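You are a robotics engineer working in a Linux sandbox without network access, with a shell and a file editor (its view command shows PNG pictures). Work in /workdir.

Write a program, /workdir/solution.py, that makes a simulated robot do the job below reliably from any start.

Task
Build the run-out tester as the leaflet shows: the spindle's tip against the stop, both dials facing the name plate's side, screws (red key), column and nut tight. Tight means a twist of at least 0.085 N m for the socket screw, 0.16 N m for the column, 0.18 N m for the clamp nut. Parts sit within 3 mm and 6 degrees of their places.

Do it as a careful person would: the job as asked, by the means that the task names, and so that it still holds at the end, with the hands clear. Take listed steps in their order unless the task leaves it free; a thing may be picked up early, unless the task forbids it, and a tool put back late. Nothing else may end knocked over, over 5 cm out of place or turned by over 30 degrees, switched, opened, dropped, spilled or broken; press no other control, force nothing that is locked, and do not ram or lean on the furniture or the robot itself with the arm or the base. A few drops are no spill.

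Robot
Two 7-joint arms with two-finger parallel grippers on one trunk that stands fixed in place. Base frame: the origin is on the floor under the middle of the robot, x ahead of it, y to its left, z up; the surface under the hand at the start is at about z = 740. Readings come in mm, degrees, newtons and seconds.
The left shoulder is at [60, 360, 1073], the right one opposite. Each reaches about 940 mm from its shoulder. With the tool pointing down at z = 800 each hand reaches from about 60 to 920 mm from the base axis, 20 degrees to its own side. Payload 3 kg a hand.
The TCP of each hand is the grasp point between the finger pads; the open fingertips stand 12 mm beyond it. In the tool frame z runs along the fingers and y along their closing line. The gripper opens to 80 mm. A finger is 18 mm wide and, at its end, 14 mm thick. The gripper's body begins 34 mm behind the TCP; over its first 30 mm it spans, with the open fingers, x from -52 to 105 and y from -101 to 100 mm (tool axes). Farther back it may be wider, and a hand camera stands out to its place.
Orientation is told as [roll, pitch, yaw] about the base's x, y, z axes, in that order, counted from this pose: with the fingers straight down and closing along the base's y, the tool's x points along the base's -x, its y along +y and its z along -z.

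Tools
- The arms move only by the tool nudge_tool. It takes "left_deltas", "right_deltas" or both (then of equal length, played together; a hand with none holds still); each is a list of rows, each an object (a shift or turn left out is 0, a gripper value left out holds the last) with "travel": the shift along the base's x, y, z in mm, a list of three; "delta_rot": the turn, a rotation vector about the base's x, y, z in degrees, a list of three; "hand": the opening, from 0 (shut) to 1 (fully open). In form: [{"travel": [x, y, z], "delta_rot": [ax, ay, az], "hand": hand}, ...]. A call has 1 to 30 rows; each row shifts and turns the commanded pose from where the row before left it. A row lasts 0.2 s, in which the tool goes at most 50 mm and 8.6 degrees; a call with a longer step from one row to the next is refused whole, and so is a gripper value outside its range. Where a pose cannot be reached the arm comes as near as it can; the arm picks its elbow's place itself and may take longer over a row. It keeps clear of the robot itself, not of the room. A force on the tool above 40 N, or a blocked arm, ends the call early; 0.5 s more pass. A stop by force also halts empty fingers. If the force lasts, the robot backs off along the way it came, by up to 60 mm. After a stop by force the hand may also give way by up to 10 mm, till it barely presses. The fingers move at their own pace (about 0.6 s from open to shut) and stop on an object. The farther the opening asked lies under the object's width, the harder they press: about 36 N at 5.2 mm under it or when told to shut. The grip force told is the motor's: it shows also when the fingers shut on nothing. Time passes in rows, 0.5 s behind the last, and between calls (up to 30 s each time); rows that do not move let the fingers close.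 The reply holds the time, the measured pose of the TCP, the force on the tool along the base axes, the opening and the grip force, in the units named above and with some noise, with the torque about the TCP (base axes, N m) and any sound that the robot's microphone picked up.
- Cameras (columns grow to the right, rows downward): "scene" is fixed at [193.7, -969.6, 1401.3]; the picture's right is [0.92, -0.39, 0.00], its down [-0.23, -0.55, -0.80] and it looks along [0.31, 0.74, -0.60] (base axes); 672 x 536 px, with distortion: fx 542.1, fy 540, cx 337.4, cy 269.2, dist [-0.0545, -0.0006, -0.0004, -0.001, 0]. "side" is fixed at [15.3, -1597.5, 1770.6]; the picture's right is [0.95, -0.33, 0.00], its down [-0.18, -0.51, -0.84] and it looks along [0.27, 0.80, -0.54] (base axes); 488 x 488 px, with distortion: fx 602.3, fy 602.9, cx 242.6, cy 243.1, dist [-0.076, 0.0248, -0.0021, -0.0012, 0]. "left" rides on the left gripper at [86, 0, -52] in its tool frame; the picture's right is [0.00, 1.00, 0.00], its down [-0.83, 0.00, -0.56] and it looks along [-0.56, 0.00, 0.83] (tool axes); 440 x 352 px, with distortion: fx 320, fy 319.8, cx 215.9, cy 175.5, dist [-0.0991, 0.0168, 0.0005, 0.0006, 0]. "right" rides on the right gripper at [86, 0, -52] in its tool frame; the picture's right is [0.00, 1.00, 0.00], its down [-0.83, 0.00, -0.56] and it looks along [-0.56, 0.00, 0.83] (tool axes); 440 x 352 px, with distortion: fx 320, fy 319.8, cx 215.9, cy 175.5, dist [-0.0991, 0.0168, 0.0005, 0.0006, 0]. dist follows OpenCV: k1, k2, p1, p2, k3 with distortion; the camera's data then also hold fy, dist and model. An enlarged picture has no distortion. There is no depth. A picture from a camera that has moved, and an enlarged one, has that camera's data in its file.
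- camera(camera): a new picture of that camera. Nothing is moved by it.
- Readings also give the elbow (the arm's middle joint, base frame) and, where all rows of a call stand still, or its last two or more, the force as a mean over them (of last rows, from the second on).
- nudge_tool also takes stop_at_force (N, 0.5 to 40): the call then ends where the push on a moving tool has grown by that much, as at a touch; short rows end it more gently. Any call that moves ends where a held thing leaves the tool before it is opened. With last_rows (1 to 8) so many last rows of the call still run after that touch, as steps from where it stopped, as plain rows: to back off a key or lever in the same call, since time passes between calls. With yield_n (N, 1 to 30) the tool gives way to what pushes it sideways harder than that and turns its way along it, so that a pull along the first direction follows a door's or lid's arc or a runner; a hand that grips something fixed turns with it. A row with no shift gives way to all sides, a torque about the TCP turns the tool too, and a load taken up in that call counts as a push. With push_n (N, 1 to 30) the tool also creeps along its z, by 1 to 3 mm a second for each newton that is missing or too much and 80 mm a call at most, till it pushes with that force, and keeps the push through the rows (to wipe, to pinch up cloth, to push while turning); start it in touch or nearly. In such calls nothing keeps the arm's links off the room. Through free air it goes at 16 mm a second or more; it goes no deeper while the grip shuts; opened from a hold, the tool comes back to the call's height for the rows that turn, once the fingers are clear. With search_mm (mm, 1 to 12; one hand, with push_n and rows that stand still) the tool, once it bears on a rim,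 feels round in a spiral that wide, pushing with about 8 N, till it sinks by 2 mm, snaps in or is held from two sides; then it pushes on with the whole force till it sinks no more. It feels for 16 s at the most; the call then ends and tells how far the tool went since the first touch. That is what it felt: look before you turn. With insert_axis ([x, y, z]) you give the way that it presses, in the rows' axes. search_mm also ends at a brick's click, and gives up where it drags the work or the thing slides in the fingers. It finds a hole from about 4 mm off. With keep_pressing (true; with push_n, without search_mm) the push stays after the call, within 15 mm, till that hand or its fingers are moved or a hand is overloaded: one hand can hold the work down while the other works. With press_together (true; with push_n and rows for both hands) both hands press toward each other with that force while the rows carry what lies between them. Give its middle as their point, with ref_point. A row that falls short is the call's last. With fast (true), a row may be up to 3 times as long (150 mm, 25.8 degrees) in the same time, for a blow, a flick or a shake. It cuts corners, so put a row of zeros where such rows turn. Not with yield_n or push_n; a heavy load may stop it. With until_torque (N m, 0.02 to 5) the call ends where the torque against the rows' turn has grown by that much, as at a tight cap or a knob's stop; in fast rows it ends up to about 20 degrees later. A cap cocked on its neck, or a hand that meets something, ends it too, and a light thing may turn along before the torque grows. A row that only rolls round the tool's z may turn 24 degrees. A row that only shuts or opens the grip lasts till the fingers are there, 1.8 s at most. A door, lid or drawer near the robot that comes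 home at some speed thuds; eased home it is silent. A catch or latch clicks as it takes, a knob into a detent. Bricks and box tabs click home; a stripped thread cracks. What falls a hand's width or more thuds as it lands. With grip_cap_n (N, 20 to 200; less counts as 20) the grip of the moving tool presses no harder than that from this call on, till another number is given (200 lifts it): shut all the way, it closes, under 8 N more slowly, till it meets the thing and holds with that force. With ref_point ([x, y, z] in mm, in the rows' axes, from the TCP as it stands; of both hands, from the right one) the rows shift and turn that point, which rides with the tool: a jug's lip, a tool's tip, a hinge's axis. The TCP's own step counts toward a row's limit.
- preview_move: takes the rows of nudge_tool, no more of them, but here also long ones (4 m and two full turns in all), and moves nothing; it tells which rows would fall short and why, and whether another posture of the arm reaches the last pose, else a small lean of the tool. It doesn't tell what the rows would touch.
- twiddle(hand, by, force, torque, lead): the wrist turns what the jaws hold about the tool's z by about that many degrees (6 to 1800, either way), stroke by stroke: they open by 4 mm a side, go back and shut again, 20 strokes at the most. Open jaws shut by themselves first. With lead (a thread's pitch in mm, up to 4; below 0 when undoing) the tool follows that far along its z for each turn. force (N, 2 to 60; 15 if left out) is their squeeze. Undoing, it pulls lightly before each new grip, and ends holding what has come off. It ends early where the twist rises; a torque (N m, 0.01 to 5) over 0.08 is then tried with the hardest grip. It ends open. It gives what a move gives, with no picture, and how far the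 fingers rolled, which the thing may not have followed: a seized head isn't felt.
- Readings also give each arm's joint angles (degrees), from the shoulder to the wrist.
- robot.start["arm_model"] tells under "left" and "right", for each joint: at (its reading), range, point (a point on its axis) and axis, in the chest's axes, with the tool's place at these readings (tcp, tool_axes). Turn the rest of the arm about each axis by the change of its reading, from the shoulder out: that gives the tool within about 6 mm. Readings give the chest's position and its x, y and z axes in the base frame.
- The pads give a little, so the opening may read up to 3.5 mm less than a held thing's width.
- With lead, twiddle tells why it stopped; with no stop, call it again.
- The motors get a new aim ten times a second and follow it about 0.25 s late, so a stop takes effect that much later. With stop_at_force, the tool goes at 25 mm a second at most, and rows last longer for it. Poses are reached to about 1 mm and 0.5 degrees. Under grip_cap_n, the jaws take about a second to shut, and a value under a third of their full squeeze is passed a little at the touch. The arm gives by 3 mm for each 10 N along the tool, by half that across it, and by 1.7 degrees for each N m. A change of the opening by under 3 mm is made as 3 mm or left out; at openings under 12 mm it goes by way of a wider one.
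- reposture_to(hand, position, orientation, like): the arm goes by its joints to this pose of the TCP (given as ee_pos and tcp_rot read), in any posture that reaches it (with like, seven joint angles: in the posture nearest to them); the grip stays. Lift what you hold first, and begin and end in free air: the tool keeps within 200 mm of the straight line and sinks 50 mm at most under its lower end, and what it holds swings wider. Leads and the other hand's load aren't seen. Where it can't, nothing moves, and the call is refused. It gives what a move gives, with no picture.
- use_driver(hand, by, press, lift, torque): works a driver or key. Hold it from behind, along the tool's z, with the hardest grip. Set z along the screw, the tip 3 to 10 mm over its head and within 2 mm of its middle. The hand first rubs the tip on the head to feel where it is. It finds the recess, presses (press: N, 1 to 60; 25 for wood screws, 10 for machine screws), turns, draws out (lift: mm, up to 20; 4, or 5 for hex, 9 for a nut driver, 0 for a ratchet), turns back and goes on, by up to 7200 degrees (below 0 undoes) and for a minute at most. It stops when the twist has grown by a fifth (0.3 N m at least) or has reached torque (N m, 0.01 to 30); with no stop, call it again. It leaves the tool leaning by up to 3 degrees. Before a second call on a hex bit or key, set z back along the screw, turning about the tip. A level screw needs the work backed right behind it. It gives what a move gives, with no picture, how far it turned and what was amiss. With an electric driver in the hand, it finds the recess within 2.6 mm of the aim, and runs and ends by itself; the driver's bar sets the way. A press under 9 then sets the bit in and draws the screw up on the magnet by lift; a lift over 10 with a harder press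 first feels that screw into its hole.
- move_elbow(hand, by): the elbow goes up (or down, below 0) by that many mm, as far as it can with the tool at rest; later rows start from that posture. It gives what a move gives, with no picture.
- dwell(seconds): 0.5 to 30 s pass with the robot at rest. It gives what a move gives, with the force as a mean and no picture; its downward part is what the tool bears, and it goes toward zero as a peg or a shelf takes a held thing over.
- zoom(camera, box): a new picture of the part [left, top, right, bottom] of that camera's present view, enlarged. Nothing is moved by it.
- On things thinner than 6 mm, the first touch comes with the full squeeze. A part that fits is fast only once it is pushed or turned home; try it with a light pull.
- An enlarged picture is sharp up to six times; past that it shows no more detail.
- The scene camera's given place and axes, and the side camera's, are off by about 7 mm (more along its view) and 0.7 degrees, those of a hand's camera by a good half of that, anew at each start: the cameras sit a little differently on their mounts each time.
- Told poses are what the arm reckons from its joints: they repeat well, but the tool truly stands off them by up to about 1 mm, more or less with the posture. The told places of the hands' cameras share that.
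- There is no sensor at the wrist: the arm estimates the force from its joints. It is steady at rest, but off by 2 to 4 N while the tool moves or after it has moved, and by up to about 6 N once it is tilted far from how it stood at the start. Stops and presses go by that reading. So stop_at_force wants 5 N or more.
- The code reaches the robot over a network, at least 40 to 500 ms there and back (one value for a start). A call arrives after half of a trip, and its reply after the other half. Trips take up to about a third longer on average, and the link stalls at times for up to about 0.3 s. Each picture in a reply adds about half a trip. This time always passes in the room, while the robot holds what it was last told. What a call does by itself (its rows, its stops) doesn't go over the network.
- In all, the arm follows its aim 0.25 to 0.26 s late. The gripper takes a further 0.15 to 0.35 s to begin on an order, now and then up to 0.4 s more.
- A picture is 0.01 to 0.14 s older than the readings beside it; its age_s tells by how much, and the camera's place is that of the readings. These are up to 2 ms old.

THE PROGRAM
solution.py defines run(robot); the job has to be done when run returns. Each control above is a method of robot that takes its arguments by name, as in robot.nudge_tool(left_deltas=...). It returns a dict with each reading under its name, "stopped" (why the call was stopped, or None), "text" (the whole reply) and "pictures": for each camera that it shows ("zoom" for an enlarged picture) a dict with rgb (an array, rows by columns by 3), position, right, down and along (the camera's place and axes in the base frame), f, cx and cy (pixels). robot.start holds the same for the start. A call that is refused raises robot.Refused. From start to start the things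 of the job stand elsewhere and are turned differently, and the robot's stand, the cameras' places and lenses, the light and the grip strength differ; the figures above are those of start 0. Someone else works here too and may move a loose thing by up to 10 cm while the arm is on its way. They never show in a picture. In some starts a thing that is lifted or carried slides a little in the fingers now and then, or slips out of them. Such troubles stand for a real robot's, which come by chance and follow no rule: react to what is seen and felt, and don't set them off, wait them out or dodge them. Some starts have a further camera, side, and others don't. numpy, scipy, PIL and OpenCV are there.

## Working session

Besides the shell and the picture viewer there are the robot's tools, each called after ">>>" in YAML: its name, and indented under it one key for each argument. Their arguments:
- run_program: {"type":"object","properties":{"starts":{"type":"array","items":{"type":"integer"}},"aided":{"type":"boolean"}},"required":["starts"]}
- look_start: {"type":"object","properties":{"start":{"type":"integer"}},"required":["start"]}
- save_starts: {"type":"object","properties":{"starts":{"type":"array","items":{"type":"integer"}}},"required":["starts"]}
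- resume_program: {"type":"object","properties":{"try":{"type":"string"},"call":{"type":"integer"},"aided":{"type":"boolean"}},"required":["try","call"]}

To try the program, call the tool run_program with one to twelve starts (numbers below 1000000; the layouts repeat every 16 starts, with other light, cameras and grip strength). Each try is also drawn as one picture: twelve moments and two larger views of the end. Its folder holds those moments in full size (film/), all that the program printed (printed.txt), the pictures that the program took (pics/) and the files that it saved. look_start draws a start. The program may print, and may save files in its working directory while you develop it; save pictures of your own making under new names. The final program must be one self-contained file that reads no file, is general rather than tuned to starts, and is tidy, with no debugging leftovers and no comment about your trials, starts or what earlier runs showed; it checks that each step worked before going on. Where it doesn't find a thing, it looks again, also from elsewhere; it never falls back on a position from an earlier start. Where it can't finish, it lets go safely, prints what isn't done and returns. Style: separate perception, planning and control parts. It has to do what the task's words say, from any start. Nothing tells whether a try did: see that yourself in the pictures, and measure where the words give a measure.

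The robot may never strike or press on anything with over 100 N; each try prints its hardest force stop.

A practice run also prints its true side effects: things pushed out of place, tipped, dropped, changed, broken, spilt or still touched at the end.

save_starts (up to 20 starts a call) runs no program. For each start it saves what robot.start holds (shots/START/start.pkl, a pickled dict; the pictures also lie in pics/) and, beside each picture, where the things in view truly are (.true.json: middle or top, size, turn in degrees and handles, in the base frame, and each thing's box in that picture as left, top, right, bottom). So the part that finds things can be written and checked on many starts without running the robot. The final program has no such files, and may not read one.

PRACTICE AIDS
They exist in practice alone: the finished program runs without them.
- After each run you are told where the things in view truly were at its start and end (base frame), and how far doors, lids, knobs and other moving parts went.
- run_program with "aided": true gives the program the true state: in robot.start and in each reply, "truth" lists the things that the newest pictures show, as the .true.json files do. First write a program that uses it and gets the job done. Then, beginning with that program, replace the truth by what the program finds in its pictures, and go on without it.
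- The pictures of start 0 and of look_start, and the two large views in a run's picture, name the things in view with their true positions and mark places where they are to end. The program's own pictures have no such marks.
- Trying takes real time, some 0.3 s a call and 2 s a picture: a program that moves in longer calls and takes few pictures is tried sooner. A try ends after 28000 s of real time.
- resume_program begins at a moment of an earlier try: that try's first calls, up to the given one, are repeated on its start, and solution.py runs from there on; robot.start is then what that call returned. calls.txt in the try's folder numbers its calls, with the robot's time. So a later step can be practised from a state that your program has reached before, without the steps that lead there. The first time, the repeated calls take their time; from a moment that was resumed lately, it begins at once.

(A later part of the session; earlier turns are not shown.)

```bash
cd /workdir && cat src/50_kinematics.py src/70_control.py src/75_motion.py
```

```text
# ======================================================================================
# Planning: what the arms can reach
# ======================================================================================

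DOWN = np.diag([-1.0, 1.0, -1.0])       # the tool with its fingers straight down, at yaw 0
LINK_RADIUS = 72.0
FOLDED = 230.0      # the wrist's distance from the shoulder when the elbow is all but shut


def tool_rotation(yaw, pitch=0.0):
    """Fingers down, turned by yaw; a pitch above 0 raises the camera's side."""
    return turn(Z, yaw) @ turn(Y, pitch) @ DOWN


def glide(A, B, step=48.0, turn_step=8.3):
    """Evenly spaced poses on the straight way from A (left out) to B."""
    travel, rotation = B[:3, 3] - A[:3, 3], rotvec(B[:3, :3] @ A[:3, :3].T)
    angle = np.linalg.norm(rotation)
    count = int(np.ceil(max(1e-6, np.linalg.norm(travel) / step, angle / turn_step)))
    return [pose(A[:3, 3] + s * travel, turn(rotation, s * angle) @ A[:3, :3]) for s in np.arange(1, count + 1) / count]


class Chain:
    """The joints of one arm. forward and follow work on many postures at once."""

    SEEDS = np.array([(0, 10, 0, 130, 0, 40, roll) for roll in (-170, -45, 80)], float)

    def __init__(self, model, chest):
        self.rest = np.array(model["at"], float)
        self.low, self.high = np.array(model["range"], float).T
        self.points = apply(chest, model["point"])
        self.axes = unit(model["axis"]) @ chest[:3, :3].T
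        u, _, vt = np.linalg.svd(np.array(model["tool_axes"], float).T)
        self.tool = chest @ pose(model["tcp"], u @ vt)
        self.shoulder, self.wrist = self.points[1], apply(inverse(self.tool), self.points[5])
        self.solved = {}

    def forward(self, q):
        """The tool poses, and the points and axes of the joints."""
        R, p = np.tile(np.eye(3), (len(q), 1, 1)), np.zeros((len(q), 3))
        points, axes = [], []
        for j, angle in enumerate(np.radians(q - self.rest).T):
            points.append(R @ self.points[j] + p)
            axes.append(R @ self.axes[j])
            x, y, z = self.axes[j]
            K = np.array([[0, -z, y], [z, 0, -x], [-y, x, 0]])
            R = R @ (np.eye(3) + np.sin(angle)[:, None, None] * K + (1 - np.cos(angle))[:, None, None] * (K @ K))
            p = points[-1] - R @ self.points[j]
        T = np.tile(np.eye(4), (len(q), 1, 1))
        T[:, :3, :3], T[:, :3, 3] = R, p
        return T @ self.tool, np.stack(points, 1), np.stack(axes, 1)

    def follow(self, q, target, iterations=4, ease=0.0):
        """Small joint steps toward a pose: the new joints, and what is left over in mm.

        With ease, the steps also lead away from the joints' ends and keep the elbow up."""
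        for left in range(iterations, -1, -1):
            T, points, axes = self.forward(q)
            turn_left = Rotation.from_matrix(target[:3, :3] @ T[:, :3, :3].transpose(0, 2, 1)).as_rotvec()
            error = np.hstack([(target[:3, 3] - T[:, :3, 3]) / 300, turn_left])
            if not left or (np.abs(error).max() < 3e-4 and not ease):
                return q, 300 * np.linalg.norm(error, axis=1)
            J = np.concatenate([np.cross(axes, T[:, None, :3, 3] - points) / 300, axes], axis=2)
            free = J * np.clip(np.minimum(q - self.low, self.high - q) / 5, 0.05, 1)[:, :, None]
            wish = ease * np.radians(np.clip(q, self.low + 25, self.high - 25) - q - q * (0, 0, 0.5, 0, 0.2, 0, 0))
            error -= np.einsum("nj,nji->ni", wish, J)
            step = free @ np.linalg.solve(J.transpose(0, 2, 1) @ free + 1e-3 * np.eye(6), error[:, :, None])
            step = np.degrees(step[:, :, 0] + wish)
            step /= np.maximum(np.abs(step).max(axis=1, keepdims=True) / 30, 1)
            q = np.clip(q + step, self.low, self.high)

    def trace(self, q, path):
        """The posture in which a path from q on ends; None if the arm would fall short."""
        for T in path:
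            (q,), (left_over,) = self.follow(q[None], T)
            if left_over > 1.5:
                return None
        return q

    def margin(self, q):
        """How far the joints are from their ends. With the wrist straight, its two rolls count as one."""
        margin, roll = np.minimum(q - self.low, self.high - q), q[..., 6] + q[..., 4] * np.maximum(np.cos(np.radians(q[..., 5])), 0)
        margin[..., 6] = np.minimum(margin[..., 6], np.minimum(roll - self.low[6], self.high[6] - roll))
        return margin

    def strain(self, q):
        """How awkward postures are; 0 is easy."""
        return (np.maximum(25 - self.margin(q).min(axis=-1), 0) / 14) ** 2 + (q[..., 2] / 70) ** 2 \
            + (q[..., 4] / 110) ** 2 + np.maximum(70 - q[..., 3], 0) / 20

    def cramped(self, T):
        """Whether the elbow would have to shut too far at a pose, or on the way up from it."""
        flange = apply(T, self.wrist[2] * Z)
        away = flange + np.hypot(*self.wrist[:2]) * frame(T[:3, 2], self.shoulder - flange)[:, 0] - self.shoulder
        return np.linalg.norm([*away[:2], max(away[2], 0)]) < FOLDED

    def postures(self, T):
        """The postures that reach a pose, or one much like it; the easiest first."""
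        if self.cramped(T):
            return self.SEEDS[:0]
        key = (*np.rint(T[:3, 3] / 20), *np.rint(T[:3, 1:3].ravel() * 12))
        if key not in self.solved:
            q, left_over = self.follow(self.follow(self.SEEDS, T, 11, ease=1.0)[0], T)
            q = q[(left_over < 1.5) & (self.margin(q) > (10, 8, 10, 3, 10, 8, 10)).all(axis=1)]
            self.solved[key] = q[np.argsort(self.strain(q))]
        return self.solved[key]

    def links(self, q):
        """The middles of balls that fill the arm from the elbow to the wrist."""
        (T,), (points,), _ = self.forward(np.array([q]))
        return np.vstack([np.linspace(points[3], points[5], 5), backed(T, 200)[:3, 3]])
# ======================================================================================
# Control: the two arms
# ======================================================================================

SIDES = ("left", "right")
FULL_OPENING = 80.0


class Arm:
    """One arm: its last readings, the pose that it was last told, and the part that it holds."""

    def __init__(self, side, start):
        self.side, self.sign = side, 1 if side == "left" else -1
        chest = pose(start["chest position"], np.array(start["chest axes"], float).T)
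        self.chain = Chain(start["arm_model"][side], chest)
        self.load = self.hold = self.pinch = None
        self.read(start)
        self.aim = self.T
        self.camera = Camera(apply(inverse(self.T), start["pictures"][side]["position"]))

    def read(self, reply):
        get = lambda name: np.array(reply[f"{self.side}_{name}"], float)
        self.T = pose(get("ee_pos"), Rotation.from_euler("xyz", get("tcp_rot"), degrees=True).as_matrix() @ DOWN)
        self.joints, self.force, self.torque = get("joint angles"), get("contact_force"), get("wrist_torque")
        self.width = float(get("grip_width"))
        if self.load:
            self.load.T = self.T @ self.hold

    def holds(self, part, T=None):
        """Notes which part the hand holds, if any, and where that is now."""
        self.load = part
        if part:
            part.T, self.hold = T, inverse(self.T) @ T

    @property
    def grasp(self):
        return Grasp(inverse(self.hold), self.pinch, 0, True)

    @property
    def hand(self):
        return Thing(hand_kind(round(self.width)), self.T)


def rows_of(poses):
    """The rows that lead through poses. The robot takes shifts in tenths of a millimetre."""
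    travels = np.diff([(T[:3, 3] - poses[0][:3, 3]).round(1) for T in poses], axis=0).round(1)
    return [{"travel": travel.tolist(), "delta_rot": rotvec(b[:3, :3] @ a[:3, :3].T).round(4).tolist()}
            for travel, a, b in zip(travels, poses, poses[1:])]


class Rig:
    """The robot's controls, with the arms' state kept up to date."""

    def __init__(self, robot):
        self.robot = robot
        self.arms = [Arm(side, robot.start) for side in SIDES]

    def other(self, arm):
        return self.arms[arm is self.arms[0]]

    def call(self, tool, **arguments):
        try:
            reply = getattr(self.robot, tool)(**arguments)
        except self.robot.Refused as refusal:
            raise Failure(f"{tool} was refused: {refusal}") from refusal
        if "left_ee_pos" in reply:
            for arm in self.arms:
                arm.read(reply)
        return reply

    def work(self, tool, arm, **arguments):
        """Calls a control that moves an arm by itself."""
        reply = self.call(tool, hand=arm.side, **arguments)
        arm.aim = arm.T
        return reply

    def swing(self, arm, T, posture):
        """Turns the joints evenly to a pose, and to the posture there that is nearest to the one given."""
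        angles = Rotation.from_matrix(T[:3, :3] @ DOWN).as_euler("xyz", degrees=True)
        reply = self.work("reposture_to", arm, position=T[:3, 3].tolist(), orientation=angles.tolist(), like=posture.tolist())
        if reply["stopped"] or gap(arm.T, T)[0] > 6:
            raise Failure(f"the {arm.side} arm did not arrive ({reply['stopped']})")
        arm.aim = T

    def play(self, arm, path, opening=None, **options):
        """Sends poses as rows, 30 a call; returns the last reply, which may tell of a stop."""
        for first in range(0, len(path), 30):
            poses = [arm.aim] + path[first:first + 30]
            rows = rows_of(poses)
            if opening is not None:
                rows[0]["hand"] = float(np.clip(opening / FULL_OPENING, 0, 1))
            arm.aim = poses[-1]
            reply = self.call("nudge_tool", **{arm.side + "_deltas": rows}, **options)
            astray = opening is None and (np.array(gap(arm.aim, arm.T)) > (2.5, 1.2)).any() and np.linalg.norm(arm.force) < 6
            if "on the row's line" in reply["text"]:
                arm.aim = min((T for a, b in zip(poses, poses[1:]) for T in [a] + glide(a, b, step=0.2, turn_step=0.5)),
                              key=lambda T: sum(gap(T, arm.T)))
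            elif reply["stopped"] or astray or "push_n" in options:
                arm.aim = arm.T
            if reply["stopped"]:
                break
        return reply

    def grip(self, arm, opening):
        return self.play(arm, [arm.aim], opening)

    def allows(self, arm, path):
        """Whether the robot itself finds a path in reach."""
        poses = [arm.aim] + path[::-1][::len(path) // 30 + 1][::-1]
        return "every row is in reach" in self.call("preview_move", **{arm.side + "_deltas": rows_of(poses)})["text"]
# ======================================================================================
# Control: moves through the room
# ======================================================================================

BERTH = 14.0        # the room that a travelling hand keeps round itself
CRUISE_Z = 812.0    # it stays above this height, and so above any lying part that has not been seen
LEVELS = (0, 830, 865, 900, 935, 970, 1020, 1070)      # the heights at which it may swing across


def swing_stops(poses):
    """The numbers of the poses that a swing is sent to: the robot takes it in one go only if it is fairly straight."""
    points = np.array(poses)[:, :3, 3]
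    stray = np.linalg.norm(points - np.linspace(points[0], points[-1], len(points)), axis=1).max()
    sink = points[[0, -1], 2].min() - points[:, 2].min()
    return [-1] if stray < 170 and sink < 35 else [len(poses) // 2, -1]


class Mover:
    """Takes the hands from pose to pose without touching anything."""

    def __init__(self, rig, world):
        self.rig, self.world = rig, world

    def room(self, arm, *but):
        """The room that everything but its own load leaves an arm."""
        other = self.rig.other(arm)
        things = [thing for thing in self.world.things(arm.load, *but) if thing.kind.colour != SOFT]
        return Room(things + self.world.unseen() + [other.hand], other.chain.links(other.joints))

    @staticmethod
    def clearance(room, arm, T):
        free = room.around(hand_shape(arm.width), T, BERTH)
        return min(free, room.around(arm.load.shape, T @ arm.hold, BERTH)) if arm.load else free

    def routes(self, arm, room, goal, like):
        """Clear routes, the lowest first: the pose to rise to, and the postures and poses of the swing from there."""
        chain = arm.chain
        ends = [(T, min(self.clearance(room, arm, T) - 1, 3.0)) for T in (arm.aim, goal)]
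        corners = np.vstack([hand_shape(arm.width).corners] + ([apply(arm.hold, arm.load.shape.corners)] if arm.load else []))

        def clear(T):
            away = [np.linalg.norm(T[:2, 3] - end[:2, 3]) + gap(T, end)[1] for end, _ in ends]
            needed = min([BERTH] + [free + 0.25 * distance for distance, (_, free) in zip(away, ends)])
            return (min(away) < 40 or apply(T, corners)[:, 2].min() > CRUISE_Z) and self.clearance(room, arm, T) >= needed

        def way_up(T, q, free, level):
            """The pose and the posture at a level over an end. A load is lifted away from the bench's edge."""
            ways = [Z + 0.7 * X] if arm.load and T is arm.aim and self.world.near_edge(T[:3, 3]) else []
            outward = unit((T[:3, 3] - chain.shoulder) * (1, 1, 0))
            for way in ways + [Z, Z + 0.6 * outward] + [Z - 1.5 * T[:3, 2]] * int(T[2, 2] < 0.2):
                path = glide(T, shifted(T, way * max(level - T[2, 3], 0) / way[2]), 16)
                top = chain.trace(q, [T] + path[::-3][::-1])
                if top is not None and all(self.clearance(room, arm, P) >= free for P in path):
                    return path[-1], top
            return None

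        for level in LEVELS:
            if level and level < min(arm.aim[2, 3], goal[2, 3]) + 10:
                continue
            tops = [way_up(T, q, free, level) for (T, free), q in zip(ends, (arm.joints, like))]
            if all(tops):
                (start, first), (end, last) = tops
                postures = np.linspace(first, last, 2 + int(np.max(np.abs(last - first) / (1.5, 1.5, 2, 2, 5, 5, 7))))
                poses = chain.forward(postures)[0]
                if all(map(clear, poses)) and all(room.around_links(chain.links(q)) > 0 for q in postures[::-4]):
                    yield start, postures, [*poses[:-1], end]

    def travel(self, arm, goal, like=None, then=None):
        """Goes to a pose, in a posture much like the one given; makes sure that the pose then is in reach from there."""
        room = self.room(arm)
        like = room.posture(arm.chain, goal) if like is None else like
        if like is None:
            raise Failure("a pose is out of reach")
        route = next(self.routes(arm, room, goal, like), None)
        if route is None:
            raise Failure("no clear way was found")
        start, postures, poses = route
        self.go_straight(arm, start)
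        for stop in swing_stops(poses):
            self.rig.swing(arm, poses[stop], postures[stop])
        self.go_straight(arm, goal)
        if then is not None and not self.rig.allows(arm, glide(arm.aim, then)):
            raise Failure("the last stretch is out of reach")

    def go_straight(self, arm, goal):
        if max(gap(arm.aim, goal)) > 0.5 and not (self.slide(arm, goal, 40.0) and gap(arm.T, goal)[0] < 6):
            raise Failure(f"the {arm.side} arm did not arrive")

    def slide(self, arm, goal, step=15.0, force=None):
        """Goes straight to a pose, step mm a row, or till it meets that force; tells whether it got there."""
        options = {"stop_at_force": force} if force else {}
        return not self.rig.play(arm, glide(arm.aim, goal, step=step), **options)["stopped"]

    def settle(self, arm, goal):
        """Comes down to a pose, and on the way makes up for what the arm stands off its aim."""
        for rise in (3, 0):
            lag = arm.aim @ inverse(arm.T)
            self.slide(arm, shifted(lag @ goal, rise * Z), 6.0)

    def rise(self, arm):
        """Lifts the hand straight up till it and its load are clear of everything."""
        room = self.room(arm)
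        heights = [z for z in range(20, 160, 10) if self.clearance(room, arm, shifted(arm.aim, z * Z)) > 10]
        return self.slide(arm, shifted(arm.aim, (heights[0] if heights else 60) * Z), 12.0)

    def get_clear(self, arm):
        """Lifts a hand out from among the things, if it is there."""
        if self.clearance(self.room(arm), arm, arm.T) < 4:
            arm.aim = arm.T
            self.rise(arm)

    def park(self, arm):
        """Takes an arm up and out of the other's way."""
        posture = np.array([-20, -45, 0, 130, 0, 95, np.clip(arm.joints[6], -135, 45)])
        if np.abs(arm.joints - posture)[:6].max() > 15:
            self.travel(arm, arm.chain.forward(posture[None])[0][0], posture)
```

```bash
cd /workdir && cat src/80_looking.py
```

```text
# ======================================================================================
# Perception on the move: where the hands look from, and what they look for
# ======================================================================================

SURE = 0.45     # the least rating at which a part counts as seen from close by
SHOWN = 0.38    # the least edge score at which a part is taken to be just where it is expected
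IN_PLACE = 0.25  # the least edge score at which the base or a board is taken to be where it was


def camera_pose(point, distance, yaw, pitch):
    """The tool pose at which its camera looks at a point; at pitch 34 it looks straight down."""
    R = tool_rotation(yaw, pitch)
    return pose(point - R @ apply(CAMERA_IN_TOOL, distance * Z), R)


def ball(centre, radius):
    return centre + radius * directions(24)


class Eyes:
    """Keeps the world up to date by the hands' cameras."""

    def __init__(self, rig, world, mover):
        self.rig, self.world, self.mover = rig, world, mover
        self.strays = []            # the base and the boards, if they have been seen to have left their places
        self.doubts = Counter()     # how often a doubtful sighting of a part has been acted on

    def view(self, arm, points=None):
        """A picture by an arm's camera; with points, enlarged to hold just them."""
        if points is None:
            picture = self.rig.call("camera", camera=arm.side)["pictures"][arm.side]
        else:
            lens = self.rig.robot.start["pictures"][arm.side]
            size = np.array(np.shape(lens["rgb"])[1::-1])
            q = apply(inverse(arm.T @ CAMERA_IN_TOOL @ arm.camera.mount), points)
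            pixels = np.clip(q[:, :2] / np.maximum(q[:, 2:], 20) * lens["f"] + (lens["cx"], lens["cy"]), 0, size)
            half = size / 2 * np.clip(((np.ptp(pixels, axis=0) + 10) / size).max(), 1 / 6, 1)
            middle = np.clip((pixels.min(0) + pixels.max(0)) / 2, half, size - half)
            box = np.rint([*(middle - half), *(middle + half)]).astype(int).tolist()
            picture = self.rig.call("zoom", camera=arm.side, box=box)["pictures"]["zoom"]
        return View(picture, arm.camera, [arm.hand, self.rig.other(arm).hand])

    def arm_for(self, point):
        """The arm that is to look at a point: an empty one on that side. The other gets out of its way."""
        arm = min(self.rig.arms, key=lambda each: 1000 * bool(each.load) + abs(point[1] - 300 * each.sign)
                  + 0.25 * np.linalg.norm(each.T[:3, 3] - point))
        self.mover.park(self.rig.other(arm))
        return arm

    def go_and_see(self, arm, points, distance, earlier=(), but=(), pitches=(0, 17, -20, -35)):
        """Takes the camera to where it sees most of some points, and from another side than the earlier views."""
        centre, room, options = points.mean(0), self.mover.room(arm), []
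        things = [thing for thing in self.world.things(*but) if np.linalg.norm(thing.centre - centre) < thing.shape.radius + 200]
        for yaw, pitch, far in itertools.product(range(0, 360, 30), pitches, (1, 1.3)):
            T = camera_pose(centre, far * distance, yaw, pitch)
            if arm.chain.cramped(T):
                continue
            eye = apply(T, CAMERA_IN_TOOL[:3, 3])
            hidden = np.any([thing.shape.hides(apply(inverse(thing.T), points), apply(inverse(thing.T), eye), 1.0)
                             for thing in things], axis=0)
            novelty = min([angle_between(eye - centre, view.eye - centre) for view in earlier] + [50])
            options.append((3 * np.mean(hidden) - novelty / 25 + gap(arm.T, T)[1] / 220 + 2 * far - min(pitch, 0) / 25, T))
        tried = []
        for cost, T in sorted(options, key=lambda option: option[0]):
            if len(tried) < 6 and self.mover.clearance(room, arm, T) >= BERTH:
                q = room.posture(arm.chain, T)
                tried += [] if q is None else [(cost + arm.chain.strain(q), T)]
        for _, T in sorted(tried, key=lambda option: option[0]):
            with contextlib.suppress(Failure):
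                return self.mover.travel(arm, T)
        raise Failure("a place cannot be looked at")

    def views_of(self, arm, points, distance, count):
        views = []
        for _ in range(count):
            self.go_and_see(arm, points, distance, views)
            views.append(self.view(arm))
        return views

    def overview(self, arm, point, distance, pitch=34):
        """A wide picture of a point, as nearly from above, or at that pitch, as the arm's reach allows."""
        goals = [camera_pose(np.array(point, float), distance, 0, pitch - less) for less in (0, 10, 20, 30)]
        easy = [T for T in goals if any(arm.chain.strain(arm.chain.postures(T)[:1]) < 1)]
        self.mover.travel(arm, (easy + goals[-1:])[0])
        return self.view(arm)

    # ---- the first look round

    def survey(self):
        """Finds the boards, the base and the things behind them, and learns how the cameras sit."""
        world, arms = self.world, self.rig.arms
        views = [self.overview(arm, (520, 290 * arm.sign, TABLE_Z), 520) for arm in arms]
        for view in views:
            view.camera.balance(view.rgb)
        views += [self.overview(arm, (770, 300 * arm.sign, TABLE_Z), 600, pitch=2) for arm in arms]
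        self.find_boards(views)
        self.find_scenery(views)
        self.find_base(views)
        close = []
        for board in world.boards:
            arm = self.arm_for(board.centre)
            close.append([self.overview(arm, board.T[:3, 3], 420)])
            for _ in range(2):
                self.go_and_see(arm, apply(board.T, rectangle((-80, 80), (-80, 80), 60)), 380, close[-1], pitches=(6,))
                close[-1].append(self.view(arm))
        for arm in arms[::1 if arm is arms[0] else -1]:
            self.mover.park(self.rig.other(arm))
            views += self.views_of(arm, apply(world.base.T, rectangle((-80, 80), (-60, 60), 1)), 260, 3)
        self.calibrate(views + close[0] + close[1])
        for board in world.boards:
            missing = [part for part in world.parts if HOME[part.kind] is board.kind]
            near = lambda points: world.on_bench(points) & (board.shape.distance(apply(inverse(board.T), points)) < 110)
            self.find(missing, min(close, key=lambda three: np.linalg.norm(three[0].eye - board.centre)), near)

    def find_boards(self, views):
        for x in (400, 640, None):
            boards = []
            for _ in range(2):
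                boards += filter(None, [find_fixture(VEE_BOARD, views, BOARD_Z, np.arange(0, 180, 2.5), boards)])
            if len(boards) == 2:
                self.world.boards = boards
                return
            if x:
                views += [self.overview(arm, (x, 260 * arm.sign, TABLE_Z), 560) for arm in self.rig.arms]
        raise Failure("the boards with the parts were not found")

    def find_scenery(self, views):
        boards = self.world.boards
        leaflet = find_fixture(LEAFLET, views, TABLE_Z, np.arange(-125, -54, 2.5), boards)
        cloth = find_cloth(views, min(board.centre[0] for board in boards) + 60)
        self.world.scenery = list(filter(None, (leaflet, cloth)))

    def find_base(self, views):
        between = np.mean([board.T[:3, 3] for board in self.world.boards], axis=0)
        for shift in ((0, 0, 0), (80, 0, 0), (-80, 0, 0), (0, 150, 0), (0, -150, 0)):
            views.append(self.overview(self.arm_for(between + shift), between + shift, 480))
            base = find_fixture(BASE, views[-1:], BASE_Z, np.arange(0, 180, 3), self.world.boards)
            if base and base.score > 1.3 and views[-1].inside(views[-1].project(base.T[:3, 3]), 70):
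                self.world.base.T = base.T
                return
        raise Failure("the base was not found")

    def calibrate(self, views):
        """Fits the base, the boards and the cameras' mounts to all views together."""
        world = self.world
        for reaches in ((10, 7, 5, 4, 3), (4, 3, 2, 1.5, 1.2)):
            things = [world.base] + world.boards
            priors = [lying_flat(levelled(thing)) for thing in things]
            fit(things, views, reaches, things, priors, [arm.camera for arm in self.rig.arms], stride=2)
            world.base.T = identify([world.base], [BASE], views)[0].T
            world.boards = identify(world.boards, [VEE_BOARD, GAUGE_BOARD], views)
        for thing in world.scenery:
            if thing.kind is LEAFLET:
                fit([thing], views, (10, 6, 4, 2), world.things(), [lying_flat(thing.T)])

    # ---- loose parts

    def evidence(self, views, *but):
        fixtures = [thing for thing in self.world.fixtures if thing.kind.colour != SOFT]
        return Evidence(views, fixtures, self.world.known(*but))

    def find(self, missing, views, allowed):
        evidence = self.evidence(views)
        evidence.find(missing, allowed, self.world.holders)
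        for part in missing:
            if part.T is not None:
                self.world.set_down(part)
        return evidence

    def confirm(self, part, point=None):
        """Looks closely at a part, or for it at a point; tells whether it is there. Its neighbours are fitted too."""
        world, kind = self.world, part.kind
        point = part.centre if point is None else point
        arm, views = self.arm_for(point), []
        target = ball(point, 0.4 * kind.shape.radius) if part.T is None else apply(part.T, some(kind.shape.spots[0], 40))
        for count in (2, 3):
            while len(views) < count:
                self.go_and_see(arm, target, 210 + 0.4 * kind.shape.radius, views, (part,))
                if not views:
                    self.track([self.view(arm)])
                views.append(self.view(arm, ball(point, kind.shape.radius + 22)))
            evidence = self.evidence(views, part)
            rated = [] if part.T is None else [evidence.polish(kind, *evidence.settle(kind, part.T))]
            rated += [(score + 0.15, T) for score, T in (evidence.settle(kind, T, True) for T in world.holders(kind)
                                                         if np.linalg.norm(apply(T, kind.shape.centre) - point) < 15)]
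            if not rated or rated[0][0] < SURE + 0.15:
                near = lambda points: np.linalg.norm(points - point, axis=1) < kind.shape.radius + 25
                rated += evidence.search(kind, near, most=2)
            score, T = max(rated, key=lambda entry: entry[0], default=(0, None))
            if score > SURE + 0.1 or score < FOUND - 0.1:
                break
        if score < SURE - 0.1:
            return False
        part.T, part.score = T, score
        near = [other for other in world.loose() if other.T is not None and other is not self.rig.other(arm).load
                and np.linalg.norm(other.centre - point) < kind.shape.radius + other.shape.radius + 15]
        fit(near, views, (2, 1.2, 0.8), world.things(), [Prior(other.T, (1.5,) * 3, (3,) * 3) for other in near])
        for other in near:
            world.set_down(other)
        return True

    def locate(self, part):
        """Makes sure where a part is; if it is not where it was, searches round there and then everywhere."""
        world, doubtful, looked_at = self.world, [], []
        sure = SURE + 0.13 * (part.kind is SCREW)       # any dark gap looks somewhat like a screw

        def seen(point=None):
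            if self.confirm(part, point):
                if part.score >= sure:
                    return True
                doubtful.append((part.score, part.T))
            part.T = None
            return False

        spots = [] if part.T is None else [(np.array([*part.centre[:2], BOARD_Z]), 340)]
        if part.T is not None and seen():
            return
        self.find_strays()
        fixtures = sorted(world.boards + [world.base], key=lambda thing: (thing.kind is not HOME[part.kind], thing.kind is not BASE))
        corners = [[(p, 270) for p in apply(thing.T, rectangle((-95, 95), (-100, 100), 0))] for thing in fixtures]
        spots += [(fixtures[0].T[:3, 3], 380), *corners[0], *((thing.T[:3, 3], 380) for thing in fixtures[1:]), *corners[1], *corners[2]]
        for count, (centre, distance) in enumerate(spots):
            if doubtful and count >= 2 + 4 * self.doubts[part]:
                break
            with contextlib.suppress(Failure):
                views = self.views_of(self.arm_for(centre), centre + rectangle((-60, 60), (-60, 60), 25), distance, 3)
                self.track(views)
                self.forget_moved(views)
                missing = [part] + [other for other in world.loose() if other.T is None and other is not part]
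                evidence = self.find(missing, views, world.on_bench)
                if part.T is not None and seen():
                    return
                for point in evidence.places(part.kind, world.on_bench, 3):
                    if all(np.linalg.norm(point - other) > 15 for other in looked_at):
                        looked_at.append(point)
                        if seen(point):
                            return
        if not doubtful:
            raise Failure(f"the {part.kind.name} was not found")
        part.score, part.T = max(doubtful, key=lambda rated: rated[0])
        self.doubts[part] += 1

    def forget_moved(self, views):
        """Drops the poses of loose parts that these views would show but do not."""
        for part in self.world.loose():
            if part.T is not None and all(part is not arm.load for arm in self.rig.arms):
                evidence = self.evidence(views, part)
                if evidence.rate(part)[1] > 1.5 and evidence.settle(part.kind, part.T, True)[0] < FOUND - 0.15:
                    part.T = None

    def sight(self, arm, part):
        """Fits a part to one more look, from where the hand is about to take it."""
        views = [self.view(arm, ball(part.centre, part.shape.radius + 10))]
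        seen, others = Thing(part.kind, part.T), self.world.things(part)
        fit([seen], views, (4, 2.5, 1.5, 0.8), others, [Prior(part.T, (0.8,) * 3, (1.2,) * 3)])
        distance, angle = unlike(part.kind, seen.T, part.T)
        score, share = self.evidence(views, part).rate(seen, True)
        if share > 0.25 and (distance > 4 or angle > 8 or score < FOUND - 0.1):
            raise Failure(f"the {part.kind.name} is not where it was")
        part.T, part.score = (seen.T if share > 0.25 else part.T), score

    # ---- parts in the hand, and where they go

    def in_hand(self, arm, views=None):
        """Fits the part that a hand holds; it may have slid or turned between the pads."""
        part, others, axes = arm.load, self.world.things(arm.load), arm.T[:3, :3]
        views = views or [self.view(arm, ball(part.centre, part.shape.radius + 6))]

        def attempt(dx, dz, angle, doubt):
            thing = Thing(part.kind, arm.T @ pose((dx, 0, dz), turn(Y, angle)) @ arm.hold)
            prior = Prior(thing.T, (0.8 * doubt, 0.2, 0.6 * doubt), (0.3 * doubt, 1.5 * doubt, 0.3), axes, arm.T[:3, 3])
            fit([thing], views, (3, 2, 1.2, 0.7), others, [prior])
            score, share = edge_score(thing, views, others)
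            moved = np.linalg.norm(apply(thing.T @ inverse(part.T), arm.T[:3, 3]) - arm.T[:3, 3])
            return score * min(1.0, share / 0.3) - 0.015 * moved - 0.003 * abs(angle) - 0.02 * doubt, thing.T

        rated = [attempt(0, 0, 0, 1), attempt(0, 0, 0, 3)]
        if max(score for score, _ in rated) < SHOWN:
            rated += [attempt(*start, 3) for start in itertools.product((0, -5, 5), (0, 5), (0, -8, 8, -18, 18))]
        part.score, T = max(rated, key=lambda entry: entry[0])
        if part.score > SHOWN - 0.08:
            arm.holds(part, T)

    def refit(self, fixture, views):
        """Fits the base or a board to some close views."""
        others = self.world.things(fixture)

        def attempt(reaches, doubt):
            seen = Thing(fixture.kind, fixture.T)
            prior = Prior(levelled(fixture), (1.5 * doubt, 1.5 * doubt, 0.5), (0.15, 0.15, 0.6 * doubt))
            fit([seen], views, reaches, others, [prior])
            return edge_score(seen, views, others)[0] - 0.01 * doubt, seen.T

        fixture.score, T = max(attempt((4, 2.5, 1.5, 0.8), 1), attempt((10, 7, 4, 2.5, 1.5, 0.8), 5), key=lambda rated: rated[0])
        self.strays = [thing for thing in self.strays if thing is not fixture] + [fixture] * int(fixture.score < IN_PLACE)
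        if fixture in self.strays:
            raise Failure(f"the {fixture.kind.name} is not where it was")
        self.world.move(fixture, T)

    def track(self, views):
        """Follows the base and the boards, as far as some wide views show them."""
        for fixture in [self.world.base] + self.world.boards:
            with contextlib.suppress(Failure):
                if edge_score(fixture, views, self.world.things(fixture))[1] > 0.35 * len(views):
                    self.refit(fixture, views)

    def find_strays(self):
        for fixture in self.strays:
            with contextlib.suppress(Failure):
                self.find_again(fixture)

    def find_again(self, fixture):
        """Looks for the base or a board that is no longer where it was."""
        world, arm = self.world, self.arm_for(fixture.centre)
        others = [thing for thing in [world.base] + world.boards if thing is not fixture]
        views = [self.overview(arm, fixture.T[:3, 3], 480)]
        found = find_fixture(fixture.kind, views, fixture.T[2, 3], heading(fixture.T[:3, 0]) + np.arange(-60, 61, 3), others)
        if found and np.linalg.norm(found.centre - fixture.centre) < 160:
            world.move(fixture, found.T)
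        self.refit(fixture, self.views_of(arm, apply(fixture.T, rectangle((-80, 80), (-60, 60), 1)), 280, 2))

    def offset(self, things, views, point):
        """How far some built-in things stand off their places, near a point."""
        seen = [Thing(thing.kind, thing.T) for thing in things]
        fit(seen, views, (2, 1.2, 0.7), self.world.things(*things) + seen,
            [Prior(thing.T, (0.8, 0.8, 0.3), (0.6,) * 3) for thing in things])
        shifts = [apply(new.T @ inverse(old.T), point) - point for new, old in zip(seen, things)]
        return np.mean(shifts, axis=0) * (1, 1, 0)

    def line_up(self, arm, fixture, goal, mates):
        """Looks at a held part and at its goal in a fixture's frame; returns the pose that the part is to take."""
        part = arm.load
        corners = apply(part.T, part.shape.corners)
        foot = corners[corners[:, 2] < corners[:, 2].min() + 3].mean(0) - HOVER * Z
        views = [self.view(arm), self.view(arm, np.vstack([corners, ball(foot, 22)]))]
        self.in_hand(arm, views)
        self.refit(fixture, views)
        G = shifted(fixture.T @ goal, self.offset(mates, views, foot) if mates else 0)
        return pose(G[:3, 3], aligning(part.T[:3, 2], G[:3, 2]) @ part.T[:3, :3]) if part.kind.round else G

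    def finds_at(self, arm, part, T):
        """Whether a part that the hand has just let go of stands at a pose; in doubt it is looked at from other sides."""
        part.T = T
        return self.shows(part, [self.view(arm, ball(part.centre, part.shape.radius + 8))]) or self.inspect([part])[0]

    def shows(self, part, views):
        """Whether some views bear out a part's pose; None if they do not show that place."""
        seen, others = Thing(part.kind, part.T), self.world.things(part)
        fit([seen], views, (3, 2, 1.2), others, [Prior(part.T, (1.0,) * 3, (2.0,) * 3)])
        part.score, share = edge_score(seen, views, others)
        distance, angle = unlike(part.kind, seen.T, part.T)
        return None if share < 0.2 else bool(part.score > SHOWN and distance < 3 and angle < 6)

    def inspect(self, parts):
        """Looks at some parts from three sides; tells for each that it is in its place unless that is seen not to be so."""
        points = np.vstack([apply(part.T, some(part.shape.spots[0], 12)) for part in parts])
        centre, radius = points.mean(0), np.linalg.norm(points - points.mean(0), axis=1).max()
        arm, wide, close = self.arm_for(centre), [], []
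        for _ in range(3):
            self.go_and_see(arm, points, 210 + 0.7 * radius, wide, parts)
            wide.append(self.view(arm))
            close.append(self.view(arm, ball(centre, radius + 10)))
        self.track(wide)
        return [self.shows(part, close) is not False for part in parts]

    def height_over(self, arm, seat):
        """Measures how far a threaded part stands above its seat."""
        part, base = seat.part, self.world.base
        views = [self.view(arm), self.view(arm, ball(part.centre, part.shape.radius + 12))]
        self.refit(base, views)
        rated, others = [], self.world.things(part)
        for height in np.arange(0, seat.thread.length + 2, 1.5):
            seen = Thing(part.kind, shifted(base.T @ seat.T, height * Z))
            fit([seen], views, (1.5, 1, 0.7), others, [Prior(seen.T, (0.2, 0.2, 1.5), (0.2,) * 3)])
            rated.append((edge_score(seen, views, others)[0], apply(inverse(base.T), seen.T[:3, 3])[2] - seat.T[2, 3]))
        part.score, height = max(rated)
        if part.score < SHOWN - 0.05:
            raise Failure(f"the {part.kind.name} is not on its thread")
        part.T = base.T @ shifted(seat.T, max(height, 0) * Z)
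        return max(height, 0.0)
```

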